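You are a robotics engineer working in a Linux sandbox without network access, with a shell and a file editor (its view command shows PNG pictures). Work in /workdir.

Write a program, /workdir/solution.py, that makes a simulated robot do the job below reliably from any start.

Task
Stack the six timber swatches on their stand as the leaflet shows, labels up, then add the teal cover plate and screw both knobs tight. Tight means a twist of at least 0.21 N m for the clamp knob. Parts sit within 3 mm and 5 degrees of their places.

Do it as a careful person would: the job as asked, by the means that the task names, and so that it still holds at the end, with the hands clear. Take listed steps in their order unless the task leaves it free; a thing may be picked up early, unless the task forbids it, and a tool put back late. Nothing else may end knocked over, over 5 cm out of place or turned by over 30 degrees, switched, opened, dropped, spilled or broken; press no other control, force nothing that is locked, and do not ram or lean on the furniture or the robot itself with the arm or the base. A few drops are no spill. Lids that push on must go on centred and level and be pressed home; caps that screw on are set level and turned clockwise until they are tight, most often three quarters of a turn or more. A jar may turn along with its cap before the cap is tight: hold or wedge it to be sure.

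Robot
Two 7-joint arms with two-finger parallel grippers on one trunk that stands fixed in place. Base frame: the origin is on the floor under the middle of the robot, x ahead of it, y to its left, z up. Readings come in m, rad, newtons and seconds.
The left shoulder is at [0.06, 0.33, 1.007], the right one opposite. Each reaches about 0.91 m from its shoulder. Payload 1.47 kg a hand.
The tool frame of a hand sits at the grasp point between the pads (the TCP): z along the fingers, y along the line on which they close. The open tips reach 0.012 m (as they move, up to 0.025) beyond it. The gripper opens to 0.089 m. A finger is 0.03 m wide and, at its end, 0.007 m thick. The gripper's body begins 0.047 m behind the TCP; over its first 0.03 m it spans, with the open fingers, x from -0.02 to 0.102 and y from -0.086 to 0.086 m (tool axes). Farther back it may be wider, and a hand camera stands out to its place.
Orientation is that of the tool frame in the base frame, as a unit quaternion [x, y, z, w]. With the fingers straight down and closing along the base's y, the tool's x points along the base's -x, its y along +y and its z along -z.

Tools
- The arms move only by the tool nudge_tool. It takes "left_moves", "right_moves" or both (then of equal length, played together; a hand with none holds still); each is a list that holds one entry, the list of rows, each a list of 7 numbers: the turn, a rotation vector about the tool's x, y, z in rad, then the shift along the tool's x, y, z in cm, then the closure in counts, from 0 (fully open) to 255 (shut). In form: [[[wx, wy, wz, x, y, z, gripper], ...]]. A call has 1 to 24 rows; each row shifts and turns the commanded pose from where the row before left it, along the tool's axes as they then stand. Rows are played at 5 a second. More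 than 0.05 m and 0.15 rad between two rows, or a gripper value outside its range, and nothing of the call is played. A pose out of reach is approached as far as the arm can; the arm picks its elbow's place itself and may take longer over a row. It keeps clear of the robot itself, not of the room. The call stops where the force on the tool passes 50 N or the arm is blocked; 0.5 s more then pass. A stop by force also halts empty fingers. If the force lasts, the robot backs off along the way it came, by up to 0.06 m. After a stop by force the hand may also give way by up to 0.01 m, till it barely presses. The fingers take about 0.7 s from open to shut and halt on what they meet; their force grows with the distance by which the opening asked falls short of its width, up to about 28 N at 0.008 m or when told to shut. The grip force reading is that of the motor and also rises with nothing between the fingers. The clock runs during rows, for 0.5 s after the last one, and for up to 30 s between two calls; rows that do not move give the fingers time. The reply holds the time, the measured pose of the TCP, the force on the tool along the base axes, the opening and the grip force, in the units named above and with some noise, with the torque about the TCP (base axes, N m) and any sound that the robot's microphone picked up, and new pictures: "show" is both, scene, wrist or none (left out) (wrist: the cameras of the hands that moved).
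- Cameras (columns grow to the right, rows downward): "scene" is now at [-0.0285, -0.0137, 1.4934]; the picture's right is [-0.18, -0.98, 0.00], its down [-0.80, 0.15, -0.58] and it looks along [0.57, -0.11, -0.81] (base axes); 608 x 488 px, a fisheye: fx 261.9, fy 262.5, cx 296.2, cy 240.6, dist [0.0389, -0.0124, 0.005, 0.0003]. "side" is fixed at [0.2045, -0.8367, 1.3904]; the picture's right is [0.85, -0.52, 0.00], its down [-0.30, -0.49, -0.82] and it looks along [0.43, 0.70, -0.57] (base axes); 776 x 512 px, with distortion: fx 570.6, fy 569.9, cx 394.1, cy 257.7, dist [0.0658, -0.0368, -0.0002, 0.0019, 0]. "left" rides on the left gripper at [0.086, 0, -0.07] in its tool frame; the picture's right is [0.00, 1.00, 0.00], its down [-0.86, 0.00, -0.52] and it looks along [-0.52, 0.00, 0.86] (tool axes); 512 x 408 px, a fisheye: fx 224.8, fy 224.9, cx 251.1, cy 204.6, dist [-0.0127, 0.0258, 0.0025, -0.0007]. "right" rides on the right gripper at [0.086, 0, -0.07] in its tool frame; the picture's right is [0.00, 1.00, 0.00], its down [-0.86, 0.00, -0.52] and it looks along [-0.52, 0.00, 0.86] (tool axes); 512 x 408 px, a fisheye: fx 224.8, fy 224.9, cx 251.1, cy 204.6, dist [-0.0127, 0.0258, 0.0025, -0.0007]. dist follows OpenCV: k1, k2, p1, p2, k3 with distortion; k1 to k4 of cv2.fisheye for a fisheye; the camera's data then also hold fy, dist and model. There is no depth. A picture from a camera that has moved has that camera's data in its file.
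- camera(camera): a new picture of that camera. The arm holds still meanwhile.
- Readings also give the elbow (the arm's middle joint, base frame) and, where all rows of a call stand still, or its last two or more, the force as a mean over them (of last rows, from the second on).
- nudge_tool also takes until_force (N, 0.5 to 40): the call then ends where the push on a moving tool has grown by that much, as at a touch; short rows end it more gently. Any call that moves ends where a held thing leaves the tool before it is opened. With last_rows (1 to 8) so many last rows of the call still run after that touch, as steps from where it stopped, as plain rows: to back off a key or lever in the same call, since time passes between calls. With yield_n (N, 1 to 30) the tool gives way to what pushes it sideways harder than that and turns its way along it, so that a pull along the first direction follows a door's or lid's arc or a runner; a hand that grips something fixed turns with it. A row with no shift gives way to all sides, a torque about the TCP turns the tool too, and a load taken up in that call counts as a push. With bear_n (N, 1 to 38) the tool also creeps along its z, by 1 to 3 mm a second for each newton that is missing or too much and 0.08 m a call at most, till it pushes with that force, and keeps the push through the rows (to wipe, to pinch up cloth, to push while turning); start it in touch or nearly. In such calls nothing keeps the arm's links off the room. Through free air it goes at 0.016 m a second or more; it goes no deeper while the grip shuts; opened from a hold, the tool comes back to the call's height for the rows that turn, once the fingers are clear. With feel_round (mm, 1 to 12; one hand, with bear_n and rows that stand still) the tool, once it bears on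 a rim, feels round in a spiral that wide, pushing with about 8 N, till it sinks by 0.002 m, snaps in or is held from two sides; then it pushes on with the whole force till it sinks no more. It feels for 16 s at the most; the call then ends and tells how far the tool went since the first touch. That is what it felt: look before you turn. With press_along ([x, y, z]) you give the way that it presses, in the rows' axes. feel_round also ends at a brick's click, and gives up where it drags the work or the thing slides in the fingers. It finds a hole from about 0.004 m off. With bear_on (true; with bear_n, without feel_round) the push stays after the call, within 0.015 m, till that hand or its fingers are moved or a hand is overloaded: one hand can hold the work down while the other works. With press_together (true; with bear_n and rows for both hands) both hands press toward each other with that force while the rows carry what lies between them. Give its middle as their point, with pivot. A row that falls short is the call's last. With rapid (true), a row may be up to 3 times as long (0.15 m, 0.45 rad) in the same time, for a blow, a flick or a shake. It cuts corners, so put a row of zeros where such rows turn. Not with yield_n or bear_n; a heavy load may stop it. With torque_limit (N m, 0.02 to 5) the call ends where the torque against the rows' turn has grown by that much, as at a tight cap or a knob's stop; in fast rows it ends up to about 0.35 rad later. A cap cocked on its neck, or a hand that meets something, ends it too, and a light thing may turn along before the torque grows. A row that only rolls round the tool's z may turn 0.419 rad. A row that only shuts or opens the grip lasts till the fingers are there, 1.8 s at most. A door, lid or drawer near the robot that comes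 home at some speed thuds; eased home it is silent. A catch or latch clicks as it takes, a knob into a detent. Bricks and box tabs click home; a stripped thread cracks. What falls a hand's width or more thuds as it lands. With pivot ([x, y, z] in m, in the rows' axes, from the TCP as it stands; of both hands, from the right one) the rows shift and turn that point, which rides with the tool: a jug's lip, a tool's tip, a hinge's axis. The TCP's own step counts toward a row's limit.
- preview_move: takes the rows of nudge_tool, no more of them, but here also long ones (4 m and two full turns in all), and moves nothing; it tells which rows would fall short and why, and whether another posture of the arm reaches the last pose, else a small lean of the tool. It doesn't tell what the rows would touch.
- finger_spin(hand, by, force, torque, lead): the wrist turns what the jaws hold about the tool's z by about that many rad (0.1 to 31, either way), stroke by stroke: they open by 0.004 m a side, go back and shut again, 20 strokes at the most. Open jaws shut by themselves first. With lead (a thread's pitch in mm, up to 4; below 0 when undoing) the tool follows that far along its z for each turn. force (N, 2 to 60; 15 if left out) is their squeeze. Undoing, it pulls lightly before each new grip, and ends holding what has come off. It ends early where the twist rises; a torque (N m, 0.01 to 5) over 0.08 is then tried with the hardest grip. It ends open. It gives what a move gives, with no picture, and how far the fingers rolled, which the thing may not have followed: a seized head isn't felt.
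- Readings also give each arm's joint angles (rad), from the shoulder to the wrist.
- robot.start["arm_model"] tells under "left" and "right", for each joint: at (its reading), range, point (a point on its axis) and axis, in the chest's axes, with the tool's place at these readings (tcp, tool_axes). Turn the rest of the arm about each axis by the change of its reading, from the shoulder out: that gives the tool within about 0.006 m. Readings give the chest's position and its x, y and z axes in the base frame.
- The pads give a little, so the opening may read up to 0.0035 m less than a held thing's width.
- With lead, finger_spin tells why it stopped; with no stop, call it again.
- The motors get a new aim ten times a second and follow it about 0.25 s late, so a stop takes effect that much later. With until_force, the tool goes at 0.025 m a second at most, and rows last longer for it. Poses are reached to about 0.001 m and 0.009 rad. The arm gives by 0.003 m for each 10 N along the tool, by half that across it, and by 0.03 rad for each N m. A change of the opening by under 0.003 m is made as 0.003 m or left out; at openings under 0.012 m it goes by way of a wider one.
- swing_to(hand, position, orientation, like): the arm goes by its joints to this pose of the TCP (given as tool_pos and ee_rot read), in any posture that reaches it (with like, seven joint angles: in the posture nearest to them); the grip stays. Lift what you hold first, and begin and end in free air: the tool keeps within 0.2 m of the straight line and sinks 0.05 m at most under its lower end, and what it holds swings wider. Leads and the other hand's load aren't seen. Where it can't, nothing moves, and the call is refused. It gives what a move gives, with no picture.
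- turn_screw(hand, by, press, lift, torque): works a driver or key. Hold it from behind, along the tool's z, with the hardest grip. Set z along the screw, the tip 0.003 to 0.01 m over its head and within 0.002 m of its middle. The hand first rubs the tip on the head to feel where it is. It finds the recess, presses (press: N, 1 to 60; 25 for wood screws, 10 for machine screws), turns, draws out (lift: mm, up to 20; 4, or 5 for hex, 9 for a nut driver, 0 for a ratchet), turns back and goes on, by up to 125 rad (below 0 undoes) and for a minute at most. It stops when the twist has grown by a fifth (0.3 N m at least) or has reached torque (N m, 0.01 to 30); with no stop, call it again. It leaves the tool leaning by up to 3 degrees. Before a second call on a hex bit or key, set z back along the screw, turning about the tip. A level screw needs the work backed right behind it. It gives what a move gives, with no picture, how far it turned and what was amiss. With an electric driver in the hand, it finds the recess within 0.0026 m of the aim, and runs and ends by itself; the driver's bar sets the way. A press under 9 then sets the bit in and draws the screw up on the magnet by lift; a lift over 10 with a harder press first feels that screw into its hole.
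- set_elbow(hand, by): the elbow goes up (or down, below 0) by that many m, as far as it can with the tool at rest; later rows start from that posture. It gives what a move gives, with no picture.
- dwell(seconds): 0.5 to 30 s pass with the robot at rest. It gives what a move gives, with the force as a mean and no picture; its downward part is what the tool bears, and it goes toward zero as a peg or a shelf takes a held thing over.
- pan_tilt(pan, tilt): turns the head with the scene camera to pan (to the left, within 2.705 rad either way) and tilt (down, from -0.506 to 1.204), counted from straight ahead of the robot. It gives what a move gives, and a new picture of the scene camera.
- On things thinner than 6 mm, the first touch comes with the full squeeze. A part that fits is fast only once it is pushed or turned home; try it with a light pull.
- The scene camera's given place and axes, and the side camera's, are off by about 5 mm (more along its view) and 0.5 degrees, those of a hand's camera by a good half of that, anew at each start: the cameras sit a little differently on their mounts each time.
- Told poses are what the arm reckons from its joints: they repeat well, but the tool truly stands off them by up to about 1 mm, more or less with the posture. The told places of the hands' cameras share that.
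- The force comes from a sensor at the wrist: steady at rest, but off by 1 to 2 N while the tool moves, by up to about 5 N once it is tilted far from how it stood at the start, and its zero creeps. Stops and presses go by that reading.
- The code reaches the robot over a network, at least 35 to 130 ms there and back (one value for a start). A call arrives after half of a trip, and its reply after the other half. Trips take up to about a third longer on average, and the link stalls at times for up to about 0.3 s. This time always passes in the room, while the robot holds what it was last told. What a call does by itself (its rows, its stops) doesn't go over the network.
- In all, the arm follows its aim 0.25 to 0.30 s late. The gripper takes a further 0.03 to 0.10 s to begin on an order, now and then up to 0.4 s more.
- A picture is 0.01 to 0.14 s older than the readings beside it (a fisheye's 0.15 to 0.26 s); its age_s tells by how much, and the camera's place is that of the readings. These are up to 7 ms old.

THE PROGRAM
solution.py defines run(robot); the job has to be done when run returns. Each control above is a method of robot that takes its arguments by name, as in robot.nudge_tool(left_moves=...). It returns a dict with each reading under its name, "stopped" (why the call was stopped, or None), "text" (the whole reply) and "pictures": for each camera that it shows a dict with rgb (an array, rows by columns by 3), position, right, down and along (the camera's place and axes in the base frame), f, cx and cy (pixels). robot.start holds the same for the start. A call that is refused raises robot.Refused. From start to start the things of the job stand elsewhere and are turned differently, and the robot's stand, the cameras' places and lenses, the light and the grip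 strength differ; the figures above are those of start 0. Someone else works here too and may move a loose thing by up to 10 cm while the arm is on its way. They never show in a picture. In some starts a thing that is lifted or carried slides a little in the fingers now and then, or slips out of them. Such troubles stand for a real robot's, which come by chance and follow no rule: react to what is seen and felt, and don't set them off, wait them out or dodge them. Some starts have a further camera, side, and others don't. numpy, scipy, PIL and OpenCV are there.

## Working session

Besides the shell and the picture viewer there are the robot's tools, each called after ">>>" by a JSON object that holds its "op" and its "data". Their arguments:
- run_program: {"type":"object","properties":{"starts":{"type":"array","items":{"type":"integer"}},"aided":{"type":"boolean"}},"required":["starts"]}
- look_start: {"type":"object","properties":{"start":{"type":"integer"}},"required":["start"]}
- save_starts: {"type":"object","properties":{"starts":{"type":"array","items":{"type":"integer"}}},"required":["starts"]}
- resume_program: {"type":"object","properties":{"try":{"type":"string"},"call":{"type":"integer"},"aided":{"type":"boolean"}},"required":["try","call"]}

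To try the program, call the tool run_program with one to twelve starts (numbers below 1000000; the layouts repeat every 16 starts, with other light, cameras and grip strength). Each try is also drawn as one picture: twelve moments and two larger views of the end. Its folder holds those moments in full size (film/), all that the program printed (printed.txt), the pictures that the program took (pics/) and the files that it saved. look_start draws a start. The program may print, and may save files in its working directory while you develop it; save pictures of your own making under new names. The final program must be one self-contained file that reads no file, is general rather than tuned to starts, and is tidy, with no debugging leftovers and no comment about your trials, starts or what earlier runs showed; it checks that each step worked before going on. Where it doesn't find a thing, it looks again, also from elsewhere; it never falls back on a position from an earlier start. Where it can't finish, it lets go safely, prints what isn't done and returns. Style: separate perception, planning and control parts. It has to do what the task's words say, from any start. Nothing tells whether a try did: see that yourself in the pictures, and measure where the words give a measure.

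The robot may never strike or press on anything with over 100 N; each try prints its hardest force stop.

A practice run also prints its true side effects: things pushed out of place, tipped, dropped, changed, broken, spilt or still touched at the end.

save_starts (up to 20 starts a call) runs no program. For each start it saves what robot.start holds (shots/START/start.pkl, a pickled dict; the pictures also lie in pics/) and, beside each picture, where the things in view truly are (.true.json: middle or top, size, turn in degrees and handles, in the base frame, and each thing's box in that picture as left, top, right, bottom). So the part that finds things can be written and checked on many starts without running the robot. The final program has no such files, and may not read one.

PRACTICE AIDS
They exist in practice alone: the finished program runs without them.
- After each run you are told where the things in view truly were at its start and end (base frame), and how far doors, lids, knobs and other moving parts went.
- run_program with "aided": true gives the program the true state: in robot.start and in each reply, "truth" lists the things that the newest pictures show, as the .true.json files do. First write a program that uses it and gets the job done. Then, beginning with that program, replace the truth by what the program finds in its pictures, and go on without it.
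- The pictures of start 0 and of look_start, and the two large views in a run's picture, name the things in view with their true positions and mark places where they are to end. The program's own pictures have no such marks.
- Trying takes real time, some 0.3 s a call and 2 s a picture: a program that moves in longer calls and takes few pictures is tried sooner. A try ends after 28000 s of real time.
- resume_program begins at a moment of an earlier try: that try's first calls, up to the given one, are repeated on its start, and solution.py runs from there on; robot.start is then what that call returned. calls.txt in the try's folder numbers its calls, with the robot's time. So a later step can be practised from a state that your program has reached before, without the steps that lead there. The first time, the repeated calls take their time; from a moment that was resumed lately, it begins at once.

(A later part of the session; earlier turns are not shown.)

```bash
cd /workdir/dev; cat p6_job.py
```

```text
# ======================================================================================
# The job
# ======================================================================================

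MOST_STEPS, MOST_SETBACKS = 90, 25
TIGHT, TWIST_AIM = 0.21, 0.28      # N m; the aim leaves room for the sensor's noise
PARKED = {"left": hand_pose((0.42, 0.40, 1.02), 0), "right": hand_pose((0.42, -0.42, 1.02), 0)}
SURVEY = [(side, hand_pose((0.56, y, 0.96), 0, np.radians(25))) for side, y in (("left", 0.16), ("right", -0.42), ("right", -0.13))]
CLOSER_LOOKS = [(side, hand_pose((0.62, y, 0.92), yaw, np.radians(15))) for yaw in (0.0, 0.9, -0.9)
                for side, y in (("right", -0.25), ("right", -0.05), ("right", -0.48), ("left", 0.08), ("left", 0.28))]
CALIBRATION = {"right": [hand_pose((0.66, -0.16, 0.90), yaw) for yaw in np.radians([110, 0, -110])],
               "left": [hand_pose((0.68, 0.20, 0.89), yaw) for yaw in np.radians([80, -80])]}
OVER_STAND = hand_pose((0, 0, STUD_HEIGHT + 0.045), 0)
HOLE_SEARCH = [(0, 0), *polygon(0.0008, 6)[[0, 3, 1, 4, 2, 5]], *polygon(0.0015, 6, np.pi / 6)]


class Unfinished(Exception):
    """The job cannot go on."""


class Setback(Exception):
    """A step has gone wrong; the job goes on from the state that this has left."""


@dataclass
class Load:
    """A part in a hand, with its pose in the tool frame."""
    name: str
    pose: np.ndarray


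class Job:
    def __init__(self, robot):
        self.arms = {side: Arm(robot, side) for side in SHOULDERS}
        self.right = self.arms["right"]
        self.active = None             # the arm that is out over the bench
        self.load = None
        self.scene = Scene()
        self.tight = []
        self.home = None               # where the stand stood before it was drawn closer
        self.measured = None           # the stand's pose as last measured from straight above

    def work(self):
        self.survey()
        setbacks = 0
        for _ in range(MOST_STEPS):
            checkpoint(self, "%04d" % DBG["calls"]) #dbg
            try:
                if len(self.tight) == len(KNOBS):
                    return self.return_stand()
                self.next_step()
            except Setback as setback:
                print(f"Setback: {setback}.")
                setbacks += 1
                if setbacks > MOST_SETBACKS:
                    break
        raise Unfinished("too much has gone wrong")

    def next_step(self):
        scene, name = self.scene, self.scene.next_part()
        loose = [knob for knob in KNOBS if knob in scene.stacked and knob not in self.tight]
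        if self.load:
            self.put_away()
        elif scene.missing():
            self.locate(scene.missing()[0])
        elif building_reach(scene.poses["stand"]) < SPARE_REACH:
            self.draw_stand_closer()
        elif self.measured is not scene.poses["stand"]:
            self.measure_stand()
        elif loose:
            self.screw_down(loose[0])
        elif (grip := plan_stacking_grip(scene, name)) is None:
            self.move_aside(name, [scene.poses["stand"]])
        else:
            self.pick(self.right, name, grip)
            self.stack()

    def undone(self):
        return [f"the {name} is not on the stand" for name in LAYERS + KNOBS if name not in self.scene.stacked] + \
               [f"the {name} is not tight" for name in KNOBS if name in self.scene.stacked and name not in self.tight]

    # ---- Getting about ----

    def go(self, arm, target, **options):
        """A straight move through free air."""
        arrived = np.allclose(target, arm.aim) or arm.move(target, **options)
        self.check_load(arm)
        if not arrived:
            arm.rise(0.04)
            raise Setback(f"the {arm.side} hand was stopped on its way")

    def travel(self, arm, target):
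        """Takes a hand over everything to a pose; the other hand makes room first."""
        if self.active not in (None, arm):
            self.park()
        self.active = arm
        if distance(arm.aim, target) > 0.012 or np.linalg.norm(turn_between(arm.aim, target)) > 0.1:
            if self.load:
                points = np.vstack([hand_points(arm.gap), apply(self.load.pose, SHAPES[self.load.name].rims)])
                height = crossing_height(arm.side, arm.aim, target, points, self.scene.bench, obstacles(self.scene))
                heights = max(height, arm.aim[2, 3]), height
            else:
                heights = [max(self.scene.bench + STUD_HEIGHT + 0.05, pose[2, 3]) for pose in (arm.aim, target)]
            for pose, height in zip((arm.aim, target), heights):
                self.go(arm, shifted(pose, (height - pose[2, 3]) * UP))
        self.go(arm, target)

    def park(self):
        if self.active:
            self.travel(self.active, PARKED[self.active.side])
            self.active = None

    def look_from(self, side, pose):
        arm = self.arms[side]
        arm.opening = FULL_GAP
        self.travel(arm, pose)
        return arm.look()

    # ---- Finding things ----

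    def survey(self):
        """Finds the parts, and calibrates both hand cameras and the bench height on them."""
        if self.scene.outline is not None: return #dbg
        self.right.move(PARKED["right"])
        views = {"left": [], "right": []}
        for side, pose in SURVEY:
            views[side].append(self.look_from(side, pose))
            if side == "left" or len(views[side]) == 2:
                views[side] += [self.look_from(side, pose) for pose in CALIBRATION[side]]
        self.scene.find_missing(views["left"][:1] + views["right"][:2])
        if self.scene.missing():
            self.scene.find_missing(views["left"][1:] + views["right"][2:])
        for side, spread in (("right", 0.002), ("left", 0.0003)):
            self.scene.bench = calibrate(views[side], self.scene.poses, self.scene.bench, spread)
            note("calibrated", side, self.arms[side].mount * 1000, self.scene.bench, np.median(np.abs(calibrate.dbg[1])), len(calibrate.dbg[2])) #dbg

    def locate(self, name):
        """Looks for a part around the place where it was last, and then all over the bench."""
        near = looks_at(self.scene.last_seen[name]) if name in self.scene.last_seen else []
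        for side, pose in [*near, *SURVEY[::-1], *CLOSER_LOOKS]:
            self.update(self.look_from(side, pose))
            if name in self.scene.poses:
                return
        raise Unfinished(f"the {name} is nowhere to be seen")

    def update(self, view):
        self.scene.forget_moved(view)
        if self.scene.missing():
            self.scene.find_missing([view])

    def recognise(self, name, view):
        """Measures a part from close by and checks that it is still about where it was."""
        scene, before = self.scene, self.scene.poses[name]
        if not scene.confirm(name, view):
            scene.lose(name)
        self.update(view)
        if name not in scene.poses or distance(before, scene.poses[name]) > 0.012 or \
                abs(wrap(yaw_of(before) - yaw_of(scene.poses[name]), SHAPES[name].symmetry)) > 0.4:
            raise Setback(f"the {name} is not where it was")

    # ---- Taking and putting down ----

    def check_load(self, arm):
        if self.load and arm.gap < SHAPES[self.load.name].width - 0.008:
            load, self.load = self.load, None
            note("SLIPPED", load.name, arm.gap, (arm.pose @ load.pose)[:3, 3], np.degrees(yaw_of(arm.pose @ load.pose))) #dbg
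            self.scene.lose(load.name, arm.pose @ load.pose)
            arm.rise(0.03)
            raise Setback(f"the {load.name} slipped out of the fingers")

    def pick(self, arm, name, grip):
        shape, scene = SHAPES[name], self.scene
        self.recognise(name, self.look_from(arm.side, shifted(scene.poses[name] @ grip, HOVER * UP)))
        target = scene.poses[name] @ grip
        if clearance(apply(target, hand_points(shape.width + JAW_PLAY)), obstacles(scene, but=(name,))) <= 0:
            raise Setback(f"something is in the way of the {name}")
        arm.opening = shape.width + JAW_PLAY
        self.go(arm, shifted(target, 0.025 * UP))
        arm.move(target, step=0.005, until_force=4)
        if arm.pose[2, 3] < target[2, 3] + 0.003:
            arm.settle(target, tolerance=0.0007)
            arm.jaws(0.0)
            note("gripped", name, arm.gap, arm.read("ft_force"), diff(target, arm.pose)) #dbg
        if arm.opening > 0 or abs(arm.gap - shape.width) > 0.004:
            arm.jaws(max(arm.gap, shape.width + JAW_PLAY))
            arm.rise(HOVER)
            scene.lose(name)
            raise Setback(f"the fingers missed the {name}")
        self.load = Load(name, inverse(grip))
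        self.load.pose[[0, 2], 3] = (inverse(arm.pose) @ scene.poses.pop(name))[[0, 2], 3]
        self.go(arm, shifted(arm.aim, 0.03 * UP), step=0.015)

    def measure_load(self, arm):
        """Finds how the held part sits between the fingers now, and returns the picture."""
        view = arm.look()
        self.check_load(arm)
        guess = view.tool @ self.load.pose
        near, wide = (fit_shape(SHAPES[self.load.name], guess, [view], HELD, {0: along, 2: 0.004, 4: pitch})
                      for along, pitch in ((0.006, 0.06), (0.016, 0.2)))
        fit = wide if wide.support() > near.support() + 0.05 else near
        note("held", self.load.name, diff(guess, fit.pose), show(fit)) #dbg
        if fit.support() > 0.6:
            self.load.pose = inverse(view.tool) @ fit.pose
        return view

    def put_down(self, arm, spot):
        name = self.load.name
        self.travel(arm, shifted(spot @ inverse(self.load.pose), 0.03 * UP))
        self.measure_load(arm)
        target = spot @ inverse(self.load.pose)
        self.go(arm, shifted(target, 0.012 * UP))
        arm.move(shifted(target, -0.004 * UP), step=0.003, until_force=3)
        self.check_load(arm)
        self.scene.poses[name] = self.scene.lying(name, arm.pose @ self.load.pose)
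        self.load = None
        arm.jaws(SHAPES[name].width + JAW_PLAY)
        arm.rise(0.05)

    def move_aside(self, name, stands):
        """Brings a part to a spot that is clear of these stand poses and good to take it from."""
        plan = plan_move(self.scene, name, stands)
        if plan is None:
            raise Unfinished(f"there is no way to get at the {name}")
        side, grip, spot = plan
        note("move", name, side, "lean", np.degrees(tilt_of(grip)), "x", grip[0, 3], "to", spot[:2, 3], np.degrees(yaw_of(spot))) #dbg
        self.pick(self.arms[side], name, grip)
        self.put_down(self.arms[side], spot)

    def put_away(self):
        """Frees the hand of a part that cannot go on as planned."""
        arm, scene = self.active, self.scene
        arm.rise(max(scene.bench + STUD_HEIGHT + 0.05 - arm.aim[2, 3], 0.005))
        view = self.measure_load(arm)
        if "stand" not in scene.poses:
            scene.find_missing([view], but=self.load.name)
        stands = [scene.poses["stand"] if "stand" in scene.poses else scene.last_seen["stand"]]
        spot = FreeSpots(scene, self.load.name, arm.pose @ self.load.pose, stands).best(arm.side, inverse(self.load.pose), 0.001)
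        if spot is None:
            raise Unfinished(f"there is no room to put the {self.load.name} down")
        self.put_down(arm, spot)

    # ---- The stand ----

    def measure_stand(self, view=None):
        """Measures the stand from straight above, and evens out the scatter between such measurements."""
        scene, earlier = self.scene, self.measured
        self.recognise("stand", view or self.look_from("right", scene.poses["stand"] @ OVER_STAND))
        now = scene.poses["stand"]
        if earlier is not None and distance(earlier, now) < 0.0012 and np.linalg.norm(turn_between(earlier, now)) < 0.008:
            scene.poses["stand"] = earlier @ rigid(0.3 * (inverse(earlier) @ now)[:3, 3], 0.3 * turn_between(earlier, now))
        self.measured = scene.poses["stand"]

    def slide_stand(self, grip, goal, opening):
        """Grips the stand at a tool pose and slides it until the tool is at the goal."""
        arm = self.right
        arm.opening = opening
        self.go(arm, grip @ rigid((0, 0, -0.055)))
        if arm.move(grip, step=0.005, until_force=4):
            arm.jaws(0.0)
            arm.move(shifted(goal, 0.005 * unit(goal[:3, 3] - grip[:3, 3])), step=0.005)
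            arm.move(arm.pose)
            arm.jaws(opening)
        arm.move(arm.aim @ rigid((0, 0, -0.08)))
        arm.jaws(FULL_GAP)

    def draw_stand_closer(self):
        """Clears a part out of the stand's way or, once that is free, draws the stand closer by its inner stud."""
        scene = self.scene
        shift, swept = plan_drag(scene)
        note("drag", shift, in_the_way(scene, swept), building_reach(scene.poses["stand"])) #dbg
        if hindrances := in_the_way(scene, swept):
            return self.move_aside(hindrances[0], swept)
        self.recognise("stand", self.look_from("right", stud_grip(scene) @ rigid((0, 0, -0.08))))
        if scene.missing() or in_the_way(scene, swept):
            return
        if self.home is None:
            self.home = scene.poses["stand"]
        self.slide_stand(stud_grip(scene), shifted(stud_grip(scene), shift + 0.003 * unit(shift)), 0.028)
        self.find_stand_near(dragged(scene.poses["stand"], unit(shift), np.linalg.norm(shift), 0.6)[-1])

    def find_stand_near(self, guess):
        self.scene.poses["stand"] = guess
        view = self.right.look()
        if not self.scene.confirm("stand", view):
            self.scene.lose("stand")
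        self.update(view)

    def return_stand(self):
        """Slides the finished stand back to where it stood, as far as the arm reaches."""
        if "stand" not in self.scene.poses:
            self.locate("stand")
        if self.home is not None:
            grip, goal = plan_return(self.scene.poses["stand"], self.home)
            self.recognise("stand", self.look_from("right", self.scene.poses["stand"] @ grip @ rigid((0, 0, -0.08))))
            self.slide_stand(self.scene.poses["stand"] @ grip, goal @ grip, FULL_GAP - 0.01)
            self.find_stand_near(goal)
            note("returned", diff(self.home, goal), diff(self.home, self.scene.poses.get("stand", np.eye(4)))) #dbg

    # ---- Stacking ----

    def over_seat(self, height):
        """The tool pose with the held part lined up on the studs, its foot at that height over the stand's plate."""
        place = seat(self.load.name)
        place[2, 3] = height + SHAPES[self.load.name].height
        return self.scene.poses["stand"] @ place @ inverse(self.load.pose)

    def foot_height(self):
        """How high the held part's foot is over the stand's plate, at its holes."""
        shape = SHAPES[self.load.name]
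        return apply(inverse(self.scene.poses["stand"]) @ self.right.pose @ self.load.pose, shape.foot)[2]

    def stack(self):
        """Puts the held part onto the studs."""
        arm, scene, name = self.right, self.scene, self.load.name
        shape = SHAPES[name]
        self.load.pose = max((self.load.pose @ level((0, 0, 0), turn) for turn in turns(shape)), key=lambda pose: pose[0, 0])
        self.travel(arm, shifted(self.over_seat(STUD_HEIGHT + 0.015), -0.085 * scene.poses["stand"][:3, 1]))
        view = self.measure_load(arm)
        if scene.stand_has_moved(view, [solid(shape, view.tool @ self.load.pose)]):
            scene.lose("stand")
            raise Setback("the stand is not where it was")
        self.go(arm, self.over_seat(STUD_HEIGHT + 0.012))
        if name in KNOBS:
            self.start_knob()
        else:
            self.thread()
            self.lower()
        self.load = None
        scene.stacked.append(name)
        arm.jaws(shape.width + JAW_PLAY)
        if name in LAYERS:
            arm.rise(STUD_HEIGHT + 0.035 - seat(name)[2, 3])
            self.check_layer(name)

    def try_holes(self, height, floor, aside=(0, 0)):
        """Lines the held part up at one height and lowers it gently; true if it gets below the other."""
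        arm, offset = self.right, rigid((*aside, 0))
        self.measure_load(arm)
        arm.settle(offset @ self.over_seat(height), apply(self.load.pose, SHAPES[self.load.name].foot))
        self.check_load(arm)
        arm.move(offset @ self.over_seat(floor - 0.006), step=0.002, until_force=2.5)
        self.check_load(arm)
        if self.foot_height() >= floor: note("BLOCKED", self.load.name, self.foot_height() * 1000, aside) #dbg
        return self.foot_height() < floor

    def thread(self):
        """Gets the held layer over the stud tips and past the shoulders below them, trying around if it catches."""
        name, height = self.load.name, STUD_HEIGHT + 0.004
        floor = max(STUD_HEIGHT - 0.017, seat(name)[2, 3] - SHAPES[name].height + 0.003)
        for aside in HOLE_SEARCH:
            if self.try_holes(height, floor, aside):
                return
            height = self.foot_height() + 0.005
            self.right.rise(0.005)
        self.measured = None
        raise Setback(f"the {name} does not go onto the studs")

    def start_knob(self):
        """Sets the held knob on its stud, feeling round for it if need be; there the thread catches it."""
        arm, floor = self.right, STUD_HEIGHT - 0.0035
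        for _ in range(3):
            if self.try_holes(STUD_HEIGHT + 0.004, floor):
                return
            arm.play([arm.aim], bear_n=6, feel_round=3)
            self.check_load(arm)
            note("felt", self.foot_height() * 1000, arm.reading.get("the right tool went since the first touch"), arm.reading["stopped"][:90]) #dbg
            if self.foot_height() < floor:
                return
            arm.rise(0.008, step=0.003, until_force=5)
        self.measured = None
        raise Setback(f"the {self.load.name} does not go onto its stud")

    def lower(self):
        """Slides the held part down the studs until it rests."""
        arm, name = self.right, self.load.name
        rest = seat(name)[2, 3] - SHAPES[name].height
        for _ in range(5):
            arm.rise(rest - 0.003 - self.foot_height(), step=0.004, until_force=5)
            self.check_load(arm)
            note("lowered", name, (self.foot_height() - rest) * 1000, arm.read("ft_force")) #dbg
            if self.foot_height() < rest + 0.002:
                return
            self.measure_load(arm)
            arm.move(self.over_seat(self.foot_height() + 0.001), step=0.002)

    def check_layer(self, name):
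        scene = self.scene
        view = self.look_from("right", scene.poses["stand"] @ OVER_STAND)
        if not scene.shows_seated(name, view, scene.poses["stand"], play=0.0025):
            scene.stacked.remove(name)
            scene.lose(name, scene.poses["stand"] @ seat(name))
            raise Setback(f"the {name} does not sit in its place")
        self.measure_stand(view)

    # ---- The knobs ----

    def knob_grip(self, name, knob, hand_roll):
        """The upright grip on two flats of a knob on its stud, about at that roll of the hand."""
        lowest = (self.scene.poses["stand"] @ seat(name))[2, 3]
        yaw = heading("right", knob) + hand_roll
        yaw += wrap(yaw_of(knob) - yaw, KNOB.symmetry)
        return level((*knob[:2, 3], max(knob[2, 3], lowest) + 0.0018), yaw) @ grip_at(KNOB, 0, 0, 0)

    def sight_knob(self, name):
        """Looks at a knob on its stud from just above; returns its pose and how far it has to go down."""
        arm, stand = self.right, self.scene.poses["stand"]
        home = stand @ seat(name)
        arm.opening = KNOB.width + JAW_PLAY
        over = hand_pose(home[:3, 3] + 0.035 * UP, yaw_of(stand))
        if distance(arm.aim, home) < 0.01:
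            self.go(arm, shifted(arm.aim, (over[2, 3] - arm.aim[2, 3]) * UP))
        self.travel(arm, over)
        fit = self.scene.fit_stacked(name, arm.look(), stand)
        note("knob", name, diff(home, fit.pose), show(fit)) #dbg
        if not is_convincing(KNOB, fit, None) or distance(fit.pose, home) > 0.003:
            self.measured = None
            raise Setback(f"the {name} is not seen on its stud")
        return fit.pose, fit.pose[2, 3] - home[2, 3]

    def take_knob(self, grip):
        """Brings the open fingers down around a knob."""
        arm = self.right
        self.go(arm, shifted(grip, (arm.aim[2, 3] - grip[2, 3]) * UP))
        if not arm.move(grip, step=0.004, until_force=4):
            arm.rise(0.02)
            raise Setback("the fingers do not get around the knob")
        arm.settle(grip)

    def screw_down(self, name):
        """Spins a knob down its stud, checks that it is down, and tightens it."""
        arm = self.right
        knob, left = self.sight_knob(name)
        if left > 0.0012:
            self.take_knob(self.knob_grip(name, knob, 0.0))
            for turn in range(1, int(left / THREAD_PITCH) + 3):
                if not arm.spin(2 * np.pi, 0.2):
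                    break
                arm.settle(self.knob_grip(name, level(knob[:3, 3] - turn * THREAD_PITCH * UP, yaw_of(arm.pose)),
                                          roll("right", arm.pose)))
            knob, left = self.sight_knob(name)
            if left > 0.002:
                raise Setback(f"the {name} has not gone down its stud")
        self.take_knob(self.knob_grip(name, knob, 1.2))
        twist = self.tighten()
        print(f"The {name} took a twist of {twist:.2f} N m.")
        if twist > TIGHT + 0.035:
            self.tight.append(name)
        arm.rise(0.03)

    def tighten(self):
        """Turns the knob between the fingers slowly to the twist aimed at; returns the greatest steady twist."""
        arm = self.right
        zero = np.mean([arm.twist(0.0) for _ in range(4)])
        arm.jaws(0.0)
        gap, twists, greatest = arm.gap, [], 0.0
        while greatest < TWIST_AIM and roll("right", arm.aim) > -1.7 and arm.gap < gap + 0.001:
            twists.append(arm.twist(0.05 if greatest > 0.12 else 0.1) - zero)
            greatest = max(greatest, sum(twists[-4:]) / 4)
        note("twists", zero, np.round(twists, 2).tolist(), gap, arm.gap, arm.read("ft_force")) #dbg
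        arm.jaws(KNOB.width + JAW_PLAY)
        return greatest

    def clear_hands(self):
        """Puts down what a hand still holds and takes both hands away."""
        if self.load:
            self.put_away()
        self.park()


def run(robot):
    job = Job(robot)
    job = resume(job, robot) #dbg
    try:
        job.work()
    except (Unfinished, Setback, robot.Refused) as trouble:
        print(f"Stopping: {trouble}.")
    try:
        job.clear_hands()
    except (Unfinished, Setback, robot.Refused) as trouble:
        print(f"The hands could not be taken away: {trouble}.")
    print("Not done: " + "; ".join(job.undone()) + "." if job.undone() else "The stack is built and both knobs are tight.")
```

```bash
cd /workdir/dev; cat dbg.py dv.py; cat t17.py t19.py t20.py x6.py x7.py t7.py; ls ../runs
```

```text
# ---- development helpers ----
import pickle, os, sys
np.set_printoptions(precision=4, suppress=True, linewidth=220)
DBG = dict(truth={}, n=0, time=0.0, calls=0, verbose=False)
def note(*a):
    line = ' '.join(['[%d %.0f]' % (DBG['calls'], DBG['time']), *[str(np.round(x, 4) if isinstance(x, (float, np.floating, np.ndarray)) else x) for x in a]])
    if DBG.get('job'):
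        with open('log.txt', 'a') as f: f.write(line + '\n')
    elif not DBG.get('quiet'): _print(line)
_print = print
def print(*a, **k):
    if DBG.get('job'): note('>>', *a)
    _print(*a, **k)
def show(f): return ' '.join('%s:%d/%.2f' % (k.replace(' end', 'E'), f.shown[k], f.support(k)) for k in sorted(map(str, f.shown)))
def diff(a, b):
    return 'd(%s|%s)' % (' '.join('%.1f' % v for v in 1000 * (inverse(a) @ b)[:3, 3]), ' '.join('%.0f' % v for v in 1000 * turn_between(a, b)))
def truth_diff(name, pose):
    key = 'swatch stand' if name == 'stand' else 'clamp' if name in KNOBS else name
    c = [t for t in DBG['truth'].get('all', []) if t['name'].startswith(key)]
    if not c: return ''
    t = min(c, key=lambda t: np.linalg.norm(np.array(t['centre'][:2]) - pose[:2, 3]))
    return 'T(%.1f %.1f %.1f)' % (*(1000 * (pose[:2, 3] - t['centre'][:2])), np.degrees(wrap(yaw_of(pose) - np.radians(t['yaw']) + (np.pi / 8 if name in KNOBS else 0), min(np.pi, SHAPES[name].symmetry))))
def trace_move(arm, target, options):
    if True:
        note('   ', arm.side[0], target[:3, 3], diff(target, arm.pose), 'F', arm.read('ft_force'), arm.read('ft_torque'), 'g', arm.gap, options or '', (arm.reading['stopped'] or '')[:110])
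def keep_view(arm, view):
    if 'truth' in arm.reading: DBG['truth']['all'] = arm.reading['truth']
    job = DBG.get('job')
    if job is None: return
    with open('view_%04d.pkl' % DBG['calls'], 'wb') as f:
        pickle.dump(dict(pic=arm.reading['pictures'][arm.side], tool=view.tool, gap=view.gap, mount=arm.mount.copy(), side=arm.side, poses=dict(job.scene.poses), stacked=list(job.scene.stacked),
                         load=job.load and (job.load.name, job.load.pose.copy()), bench=job.scene.bench, outline=job.scene.outline, truth=arm.reading.get('truth')), f)
class Counting:
    def __init__(s, robot): s._r = robot; s.start = robot.start; s.Refused = robot.Refused
    def __getattr__(s, k):
        f = getattr(s._r, k)
        def call(*a, **kw):
            r = f(*a, **kw); DBG['calls'] += 1; DBG['time'] = r.get('time', DBG['time'])
            for key in r:
                if 'sound' in key or 'hear' in key: note('SOUND', r[key])
            return r
        return call
def checkpoint(job, tag):
    st = dict(scene=job.scene.__dict__, home=job.home, tight=job.tight, measured=job.measured, load=job.load and (job.load.name, job.load.pose), active=job.active and job.active.side,
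              arms={s: (a.mount, a.opening) for s, a in job.arms.items()}, calls=DBG['calls'])
    pickle.dump(st, open('cp_%s.pkl' % tag.replace(' ', '_'), 'wb'))
def resume(job, robot):
    DBG['job'] = job; DBG['verbose'] = VERBOSE
    c = Counting(robot)
    for a in job.arms.values(): a.robot = c
    if RESUME:
        st = pickle.load(open(RESUME, 'rb')); job.scene.__dict__.update(st['scene']); job.home = st['home']; job.tight = st.get('tight', []); job.measured = st.get('measured'); job.load = st['load'] and Load(*st['load'])
        job.active = job.arms.get(st['active']); DBG['calls'] = st['calls']
        for s, (m, o) in st['arms'].items(): job.arms[s].mount[:] = m; job.arms[s].opening = o
    return job
import pickle, json, glob, sys, os
src=''.join(open(f'/workdir/dev/{f}').read() for f in sorted(os.listdir('/workdir/dev')) if f[0]=='p' and f[1].isdigit() and f.endswith('.py'))
src+=open('/workdir/dev/dbg.py').read()
open('/tmp/sol_all.py','w').write(src)
exec(compile(src,'/tmp/sol_all.py','exec'))
np.set_printoptions(precision=4, suppress=True, linewidth=200)
def truth(i):
    th={}
    for f in glob.glob(f'/workdir/shots/{i%16}/pics/*.true.json'):
        for t in json.load(open(f))['things']: th[(t['name'],tuple(t['centre']))]=t
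    out={}; k=0
    for key in sorted(th):
        t=th[key]; n=t['name'].split()[0]
        if n=='swatch': n='stand'
        if n=='clamp': n=KNOBS[k]; k+=1
        out[n]=level([*t['centre'][:2],.74+SHAPES[n].height],np.radians(t['yaw']))
    return out
def load(run,side,mount=None):
    mount=np.zeros(6) if mount is None else mount
    vs=[]
    for l in pickle.load(open(f'/workdir/runs/{run}/log_{side}.pkl','rb')):
        T=np.eye(4); T[:3,3],T[:3,:3]=l['pose']
        v=View(l['pic'],T,l['reply'][side+'_finger_gap'],mount); v.tag=l['tag']; vs.append(v)
    return vs
def overlay(v,things,k=2,solids=(),mask=False):
    im=cv2.resize(v.rgb[...,::-1].astype(np.uint8),None,fx=k,fy=k,interpolation=cv2.INTER_CUBIC)
    for n,T in things.items():
        e=visible_edges(SHAPES[n],T,v,solids)
        for q in e.pixels(T): cv2.circle(im,tuple(np.round(((q+.5)*k-.5)*16).astype(int)),16,(0,0,255),-1,cv2.LINE_AA,4)
    if mask:
        a=np.stack(np.meshgrid(np.linspace(-1.3,1.3,130),np.linspace(-1,1,100)),-1).reshape(-1,2); r=np.linalg.norm(a,axis=1,keepdims=True)
        X=apply(v.camera,np.hstack([a/r*np.sin(r),np.cos(r)])*.3)
        for q in v.project(X[~v.sees(X,solids)]): cv2.circle(im,tuple(np.round(q*k).astype(int)),1,(0,255,0),-1)
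    return im
def tile(ims,n,path='/tmp/a.png'):
    ims=list(ims); ims+=[np.zeros_like(ims[0])]*(-len(ims)%n)
    cv2.imwrite(path,np.vstack([np.hstack(ims[i:i+n]) for i in range(0,len(ims),n)]))

def loadview(run,n):
    d=pickle.load(open(f'/workdir/runs/{run}/view_{n:04d}.pkl','rb'))
    v=View(d['pic'],d['tool'],d['gap'],d['mount']); sc=Scene(); sc.poses=d['poses']; sc.stacked=d['stacked']; sc.bench=d['bench']; sc.outline=d['outline']
    v.d=d; return v,sc
def viewnums(run): return sorted(int(f[-8:-4]) for f in glob.glob(f'/workdir/runs/{run}/view_*.pkl'))
from dv import *
def drops(pat='016_*'):
    out=[]
    for f in sorted(glob.glob(f'/workdir/runs/{pat}/drop_*.pkl')):
        d=pickle.load(open(f,'rb')); run=f.split('/')[-2]; d['run']=run
        vs=[loadview(run,n) for n in d['views']]; d['vs']=[v for v,_ in vs]; d['scene']=vs[-1][1]; out.append(d)
    return out
if __name__=='__main__':
    ims=[]
    for d in drops():
        im=d['vs'][0].rgb[20:300,96:416,::-1].astype(np.uint8).copy(); cv2.putText(im,d['run'][4:]+' '+d['name']+' '+d['tag'],(3,14),0,.45,(0,0,255),1); ims.append(im)
    print(len(ims)); tile(ims,5)
from t17 import *
import time
def box(v,name,T,im,col=(0,0,255),k=1):
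    sh=SHAPES[name]; n=len(sh.outline)
    top=np.c_[sh.outline,np.zeros(n)]; bot=top-(sh.height-sh.undercut)*UP
    segs=[(a,b) for r in (top,bot) for a,b in zip(r,np.roll(r,1,0))]+list(zip(top,bot))
    for a,b in segs:
        q=v.project(apply(T,np.linspace(a,b,8)))*k; cv2.polylines(im,[np.round(q*16).astype(np.int32)],False,col,1,cv2.LINE_AA,4)
    for x in sh.holes:
        q=v.project(apply(T,np.c_[polygon(sh.hole_radius,10)+(x,0),np.zeros(10)]))*k; cv2.polylines(im,[np.round(q*16).astype(np.int32)],True,(0,255,255),1,cv2.LINE_AA,4)
def cut(v,name,T,size=260):
    half=32 if name in KNOBS else 130; k=size/2/half
    im=cv2.resize(v.rgb[...,::-1].astype(np.uint8),None,fx=k,fy=k,interpolation=cv2.INTER_CUBIC); box(v,name,T,im,k=k)
    c=np.clip(np.round(v.project(T[:3,3])*k).astype(int),0,np.array(im.shape[1::-1])); im=cv2.copyMakeBorder(im,*[size//2]*4,cv2.BORDER_CONSTANT)
    return im[c[1]:c[1]+size,c[0]:c[0]+size].copy()
if __name__=='__main__':
  ims=[]
  for d in drops():
    sc=d['scene']; name=d['name']; t0=time.time()
    S=sc.silhouettes(name,d['vs']); t1=time.time()
    T=S.search()
    if name not in KNOBS:
        f=fit_fallen(SHAPES[name],T,d['vs'],sc.solids()); print('   ',diff(T,f.pose),show(f)); T=f.pose
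    c=apply(T,SHAPES[name].middle)
    tr=min([t for v in d['vs'] for t in v.d['truth'] if t['name'].startswith('clamp' if name in KNOBS else name)],key=lambda t:np.linalg.norm(c-t['centre']))
    print(d['run'],name,'err',(1000*(c-tr['centre'])).round(1),'tilt',np.degrees(tilt_of(T)).round(),tr['tilt'],'t',round(t1-t0,1),round(time.time()-t1,1),end=' '); S.agree_with(T)
    ims+=[cut(v,name,T) for v in d['vs'][:2]]
  tile(ims,6)
from t17 import *
DBG['quiet']=True
def test(tag,sc,name,v,guess):
    f=sc.refit(name,v,guess,.015)
    if not sc.shows(name,f,v): print(tag,name,'rejected',show(f)); return
    if name in KNOBS: print(tag,name,'ACCEPTED',show(f)); return
    g=fit_shape(SHAPES[name],f.pose,[v],FALLEN,None,sc.solids((name,)))
    print(tag,name,'ACC %.2f'%f.support(),'free %.2f'%g.support(),diff(f.pose,g.pose),show(f))
for d in drops():
    sc=d['scene']; name=d['name']
    for v in d['vs']:
        import copy; s2=copy.deepcopy(sc); s2.find_missing([v])
        if name in s2.poses: test(d['run'],sc,name,v,s2.poses[name])
run='014_start107'
for n in viewnums(run):
    if 366<n<400:
        v,sc=loadview(run,n); sc.poses.pop('cover',None); s2=copy.deepcopy(sc); s2.find_missing([v])
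        if 'cover' in s2.poses: test(f'107/{n}',sc,'cover',v,s2.poses['cover'])
print('--- flat ones')
st=[]
for run in ['014_start%d'%i for i in range(100,107)]:
    for n in viewnums(run)[8:60:4]:
        v,sc=loadview(run,n)
        if v.d['load']: continue
        for name,p in sc.poses.items():
            if name in LAYERS and np.linalg.norm(v.camera[:3,3]-p[:3,3])<.4:
                f=sc.refit(name,v,p)
                if sc.shows(name,f,v):
                    g=fit_shape(SHAPES[name],f.pose,[v],FALLEN,None,sc.solids((name,)))
                    st.append((np.linalg.norm(v.camera[:3,3]-p[:3,3]),f.support(),g.support(),tilt_of(g.pose),g.pose[2,3]-f.pose[2,3]))
st=np.array(st); print(len(st)); print(np.percentile(st,[0,2,10,50,90,98,100],axis=0))

def run(robot):
    job = resume(Job(robot), robot); arm = job.right; sc = job.scene
    job.survey()
    for name, force, step in (('cover', 3, .004), ('cover', 6, .004), ('pine', 5, .004), ('ipe', 5, .008), ('first knob', 3, .004)):
        pose = sc.poses[name]; lean = 0 if reachable('right', hand_pose(pose[:3, 3], 0)) else .4
        tool = hand_pose(pose[:3, 3], 0, lean) @ rigid((0, 0, -tip_reach(0)))
        job.recognise(name, job.look_from('right', shifted(tool, HOVER * UP)))
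        pose = sc.poses[name]
        tool = hand_pose(pose[:3, 3], 0, lean) @ rigid((0, 0, -tip_reach(0)))
        arm.jaws(0)
        job.go(arm, shifted(tool, .02 * UP))
        arm.move(shifted(tool, -.005 * UP), step=.003, until_force=2)
        note('touch', name, lean, (arm.pose[2, 3] - tool[2, 3]) * 1000, arm.read('ft_force'))
        d = np.array([-.02, 0, 0]) if name != 'cover' or force == 3 else np.array([-.0, .02, 0])
        arm.play([arm.aim] * 3, bear_n=force, press_along=(arm.aim[:3, :3].T @ -UP).tolist()); note('bear', arm.reading['stopped'], arm.read('ft_force'), diff(arm.aim, arm.pose)); arm.aim = arm.pose
        p0 = arm.pose
        arm.move(shifted(arm.aim, d), step=step, bear_n=force, press_along=(arm.aim[:3, :3].T @ -UP).tolist())
        note('dragged', arm.reading['stopped'], (arm.pose - p0)[:3, 3] * 1000, arm.read('ft_force'))
        arm.aim = arm.pose; arm.rise(HOVER); arm.jaws(FULL_GAP)
        v = arm.look(); sc.lose(name); sc.find_missing([v])
        if name in sc.poses: note('RESULT', name, force, (sc.poses[name] - pose)[:3, 3] * 1000, turn_between(pose, sc.poses[name]))
        else: note('not found'); break

def drop(job, name, target, rng, height, spread, tag):
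    sc = job.scene
    options = [(s, g) for g in moving_grips(name) for s in ('right', 'left') if grip_room(s, name, sc.poses[name] @ g, obstacles(sc, (name,))) > .002]
    for _ in range(400):
        side, grip = options[rng.integers(min(len(options), 4))]
        spot = level((*(target[:2] + rng.uniform(-spread, spread, 2)), height + SHAPES[name].height), yaw_of(sc.poses[name]) + rng.uniform(-1.2, 1.2))
        if spare_reach(side, spot @ grip) > .012 and abs(roll(side, spot @ grip)) < 2.3 and spot[0, 3] > .58 and clearance(apply(spot @ grip, hand_points(.07)), obstacles(sc, (name,))) > .003: break
    else: note('no spot', name); return
    arm = job.arms[side]
    job.pick(arm, name, grip); job.travel(arm, spot @ grip)
    arm.jaws(SHAPES[name].width + .02); job.load = None; sc.lose(name, spot); arm.rise(.04)
    ns = []
    for side, pose in looks_at(spot):
        job.look_from(side, pose); ns.append(DBG['calls'])
    pickle.dump(dict(name=name, views=ns, last=spot, tag=tag), open('drop_%04d.pkl' % ns[0], 'wb'))
    t = [t for t in DBG['truth'].get('all', []) if t['name'].startswith('clamp' if name in KNOBS else name)]
    note('DROP', name, tag, [(x['centre'], x['tilt']) for x in t])

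def run(robot):
    job = resume(Job(robot), robot); sc = job.scene
    job.survey()
    rng = np.random.default_rng(int(abs(robot.start['right_joint angles'][0]) * 1e4) + int(robot.start['pictures']['scene']['rgb'].sum()))
    P = dict(sc.poses); S = P['stand']; b = sc.bench
    rights = sorted((n for n in LAYERS[:6]), key=lambda n: P[n][1, 3])
    jobs = [(rights[0], P[rights[1]][:3, 3], b + rng.uniform(.03, .08), .035, 'on swatch'),
            ('first knob', apply(P[rights[-1]], (-.03, .025, 0)) if rng.random() < 0 else apply(S, (rng.uniform(.04, .1), -.05, 0)), b + rng.uniform(.05, .11), .008, 'plate edge')]
    k = rng.integers(3)
    if k == 0: jobs.append(('cover', P['second knob'][:3, 3], b + rng.uniform(.03, .1), .02, 'on knob'))
    elif k == 1: jobs += [('cover', apply(S, (-.07, -.06, 0)), b + .11, .015, 'plate edge')]
    else: jobs += [('second knob', apply(P['cover'], (0, .025, 0)), b + .1, .006, 'cover edge')]
    jobs.append((rights[3 + rng.integers(3)], apply(S, (-.06, 0, 0)), b + .115, .02, 'studs'))
    for name, target, height, spread, tag in jobs:
        try: drop(job, name, np.asarray(target), rng, height, spread, tag)
        except Exception as e: note('ERR', name, repr(e)); job.load = None
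from dv import *
import time
def draw(sc,swept=()):
    im=np.full((600,1200,3),255,np.uint8)
    P=lambda p: np.round(np.stack([(0.5-p[:,1])*1000,(1.0-p[:,0])*1000],1)).astype(np.int32)
    cv2.polylines(im,[P(sc.outline)],True,(200,150,0),1)
    for T in swept: cv2.polylines(im,[P(apply(T,np.c_[SHAPES['stand'].outline,np.zeros(4)]))],True,(200,200,200),1)
    for n,T in sc.poses.items():
        o=SHAPES[n].outline; cv2.polylines(im,[P(apply(T,np.c_[o,np.zeros(len(o))]))],True,(0,0,0),2); cv2.putText(im,n[:5],tuple(P(T[None,:3,3])[0]),0,.5,(0,0,255))
    return im
ims=[]
for s in range(16):
    sc=Scene(); sc.poses=truth(s); sc.outline=rectangle(.515,.96,-.7,.475); t0=time.time(); out=[]
    shift,swept=plan_drag(sc); home=sc.poses['stand']
    for n in in_the_way(sc,swept):
        p=plan_move(sc,n,swept)
        if p is None: out.append(n+' NONE'); continue
        out.append('%s>%s%.0f'%(n[:3],p[0][0],np.degrees(tilt_of(p[1])))); sc.poses[n]=p[2]
    sc.poses['stand']=dragged(sc.poses['stand'],unit(shift),np.linalg.norm(shift),.6)[-1]
    ims.append(cv2.resize(draw(sc,swept),None,fx=.4,fy=.4,interpolation=cv2.INTER_AREA)); out.append('|')
    for n in LAYERS+KNOBS:
        if plan_stacking_grip(sc,n) is None:
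            p=plan_move(sc,n,[sc.poses['stand']])
            if p is None: out.append(n+' NONE')
            else:
                out.append('%s>%s%.0f,%.0f(%.2f %.2f %.0f)'%(n[:3],p[0][0],np.degrees(tilt_of(p[1])),1000*apply(p[1],(0,0,.023))[0],*p[2][:2,3],np.degrees(yaw_of(p[2])))); sc.poses[n]=p[2]
                assert plan_stacking_grip(sc,n) is not None
        del sc.poses[n]; sc.stacked.append(n)
    g,goal=plan_return(sc.poses['stand'],home)
    print(s,'%.1fs'%(time.time()-t0),shift[:2].round(3),' '.join(out),'ret %.0f'%(1000*distance(goal,home)))
tile(ims,4)
002_start0
003_start0
004_start0
004_start10
004_start11
004_start12
004_start2
004_start3
004_start4
004_start5
004_start6
004_start9
005_start8
006_start8
007_start1
007_start6
007_start9
008_start6
009_start6
010_start6
011_start6
012_start6
013_start6
014_start100
014_start101
014_start102
014_start103
014_start104
014_start105
014_start106
014_start107
015_start0
016_start0
016_start1
016_start10
016_start2
016_start3
016_start4
016_start5
016_start6
016_start8
016_start9
```

```bash
cd /workdir/runs; for s in 100 101 102 103 104 105 106 107; do echo == $s; ls 014_start$s | grep -v -E 'view_|cp_' | tr '\n' ' '; echo; grep -E 'Setback|Stopping|Not done|twist|SLIPPED|built' 014_start$s/printed.txt 014_start$s/log.txt 2>/dev/null | cut -c1-220 | head -20; done; cat ../start0/pics/000_scene.json | head -30
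```

```text
== 100
calls.txt film film.png pics printed.txt solution.py 
014_start100/printed.txt:[378 596] SLIPPED cover 0.0073 [ 0.5981 -0.0656  0.8076] -92.5927
014_start100/printed.txt:Setback: the cover slipped out of the fingers.
014_start100/printed.txt:Stopping: there is no way to get at the cover.
014_start100/printed.txt:Not done: the cover is not on the stand; the first knob is not on the stand; the second knob is not on the stand.
== 101
calls.txt film film.png pics printed.txt solution.py 
014_start101/printed.txt:[291 504] SLIPPED larch 0.0 [0.6186 0.0864 0.7811] 11.4781
014_start101/printed.txt:Setback: the larch slipped out of the fingers.
014_start101/printed.txt:[330 567] SLIPPED pine 0.0 [ 0.7331 -0.31    0.793 ] 1.0313
014_start101/printed.txt:Setback: the pine slipped out of the fingers.
014_start101/printed.txt:Setback: the fingers missed the first knob.
014_start101/printed.txt:[438 904] spin the twist at the wrist rose to the torque asked for 0.017 [ 0.686  -0.0435  0.8607] 0.0063
014_start101/printed.txt:[470 948] twists -0.01 [0.09, 0.16, 0.22, 0.2, 0.2, 0.23, 0.22, 0.21, 0.21, 0.23, 0.24, 0.21, 0.25, 0.27, 0.3, 0.29, 0.24, 0.28, 0.26, 0.28, 0.32] 0.0291 0.0288 [1.2, 0.8, 0.4]
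014_start101/printed.txt:The first knob took a twist of 0.29 N m.
014_start101/printed.txt:[524 1208] spin the twist at the wrist rose to the torque asked for 0.646 [ 0.6904 -0.0991  0.8614] 0.002
014_start101/printed.txt:[552 1248] twists -0.0025 [0.1, 0.07, 0.02, 0.13, 0.13, 0.25, 0.21, 0.23, 0.23, 0.25, 0.15, 0.4, 0.29, 0.23, 0.46] 0.0301 0.0288 [-0.4, -0.1, 0.6]
014_start101/printed.txt:The second knob took a twist of 0.35 N m.
014_start101/printed.txt:The stack is built and both knobs are tight.
== 102
calls.txt film film.png pics printed.txt solution.py 
014_start102/printed.txt:Setback: the fingers missed the cover.
014_start102/printed.txt:Stopping: there is no way to get at the cover.
014_start102/printed.txt:Not done: the ipe is not on the stand; the teak is not on the stand; the cedar is not on the stand; the oak is not on the stand; the larch is not on the stand; the pine is not on the stand; the c
== 103
calls.txt film film.png pics printed.txt solution.py 
014_start103/printed.txt:Setback: the fingers missed the larch.
014_start103/printed.txt:Setback: the fingers missed the larch.
014_start103/printed.txt:Setback: the fingers missed the larch.
014_start103/printed.txt:Setback: the fingers missed the larch.
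014_start103/printed.txt:[374 806] spin the twist at the wrist rose to the torque asked for 5.952 [ 0.6919 -0.0341  0.8611] 0.0134
014_start103/printed.txt:[404 848] twists -0.0125 [0.04, -0.05, 0.18, 0.18, 0.21, 0.21, 0.26, 0.28, 0.28, 0.19, 0.26, 0.27, 0.23, 0.21, 0.29, 0.3, 0.27, 0.3] 0.03 0.0288 [3.7, -0.6, -0.5]
014_start103/printed.txt:The first knob took a twist of 0.29 N m.
014_start103/printed.txt:[452 1096] spin the twist at the wrist rose to the torque asked for 0.646 [ 0.707  -0.0882  0.8617] 0.0
014_start103/printed.txt:[471 1125] twists -0.01 [0.18, 0.27, 0.3, 0.32, 0.29] 0.0288 0.0291 [3.2, 0.4, -0.4]
014_start103/printed.txt:The second knob took a twist of 0.30 N m.
014_start103/printed.txt:The stack is built and both knobs are tight.
== 104
calls.txt film film.png pics printed.txt solution.py 
014_start104/printed.txt:Setback: the fingers missed the cover.
014_start104/printed.txt:Setback: the teak is not where it was.
014_start104/printed.txt:[234 416] SLIPPED larch 0.0172 [0.7289 0.175  0.7807] -1.8326
014_start104/printed.txt:Setback: the larch slipped out of the fingers.
014_start104/printed.txt:[246 433] SLIPPED larch 0.0213 [0.7283 0.1748 0.7815] -0.9167
014_start104/printed.txt:Setback: the larch slipped out of the fingers.
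014_start104/printed.txt:[423 874] spin the twist at the wrist rose to the torque asked for 0.297 [ 0.6831 -0.0301  0.8612] 0.0063
014_start104/printed.txt:Setback: the first knob is not seen on its stud.
014_start104/printed.txt:Setback: the first knob is not seen on its stud.
014_start104/printed.txt:Setback: the first knob is not seen on its stud.
014_start104/printed.txt:Setback: the first knob is not seen on its stud.
014_start104/printed.txt:Setback: the first knob is not seen on its stud.
014_start104/printed.txt:Setback: the first knob is not seen on its stud.
014_start104/printed.txt:Setback: the first knob is not seen on its stud.
014_start104/printed.txt:Setback: the first knob is not seen on its stud.
014_start104/printed.txt:Setback: the first knob is not seen on its stud.
014_start104/printed.txt:[468 949] spin the twist at the wrist rose to the torque asked for 0.017 [ 0.6839 -0.0302  0.8624] 0.0045
014_start104/printed.txt:Setback: the first knob is not seen on its stud.
014_start104/printed.txt:Setback: the first knob is not seen on its stud.
014_start104/printed.txt:Setback: the first knob is not seen on its stud.
== 105
calls.txt film film.png pics printed.txt solution.py 
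014_start105/printed.txt:Setback: the teak does not go onto the studs.
014_start105/printed.txt:Setback: the teak is not where it was.
014_start105/printed.txt:Setback: the teak is not where it was.
014_start105/printed.txt:Stopping: the teak is nowhere to be seen.
014_start105/printed.txt:Not done: the teak is not on the stand; the cedar is not on the stand; the oak is not on the stand; the larch is not on the stand; the pine is not on the stand; the cover is not on the stand; the
== 106
calls.txt film film.png pics printed.txt solution.py 
014_start106/printed.txt:[462 907] spin the twist at the wrist rose to the torque asked for 5.62 [ 0.6905 -0.0378  0.8624] 0.006
014_start106/printed.txt:[493 950] twists 0.005 [0.14, 0.18, 0.2, 0.16, 0.2, 0.24, 0.22, 0.22, 0.26, 0.26, 0.24, 0.28, 0.28, 0.22, 0.28, 0.3, 0.32, 0.28] 0.0292 0.0292 [3.5, -0.2, 0.0]
014_start106/printed.txt:The first knob took a twist of 0.29 N m.
014_start106/printed.txt:[546 1204] spin the twist at the wrist rose to the torque asked for 0.297 [ 0.6939 -0.0935  0.862 ] 0.0028
014_start106/printed.txt:[576 1246] twists 0.0225 [0.18, 0.22, 0.15, 0.16, 0.13, 0.02, -0.0, -0.05, 0.16, 0.16, 0.18, 0.24, 0.2, 0.27, 0.35, 0.38] 0.03 0.0288 [3.7, -0.5, 0.2]
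014_start106/printed.txt:The second knob took a twist of 0.30 N m.
014_start106/printed.txt:The stack is built and both knobs are tight.
== 107
calls.txt film film.png pics printed.txt solution.py 
014_start107/printed.txt:[251 428] SLIPPED larch 0.0208 [0.6656 0.1757 0.7822] 6.1881
014_start107/printed.txt:Setback: the larch slipped out of the fingers.
014_start107/printed.txt:[366 594] SLIPPED cover 0.0 [ 0.5823 -0.1731  0.8083] 26.2384
014_start107/printed.txt:Setback: the cover slipped out of the fingers.
014_start107/printed.txt:Stopping: the first knob is nowhere to be seen.
014_start107/printed.txt:Not done: the cover is not on the stand; the first knob is not on the stand; the second knob is not on the stand.
{"position": [-0.0285, -0.0137, 1.4934], "right": [-0.1848, -0.9828, 0.0], "down": [-0.7997, 0.1504, -0.5813], "along": [0.5713, -0.1074, -0.8137], "f": 261.9, "cx": 296.2, "cy": 240.6, "fy": 262.5, "dist": [0.0389, -0.0124, 0.005, 0.0003], "model": "fisheye", "age_s": 0.226}
```

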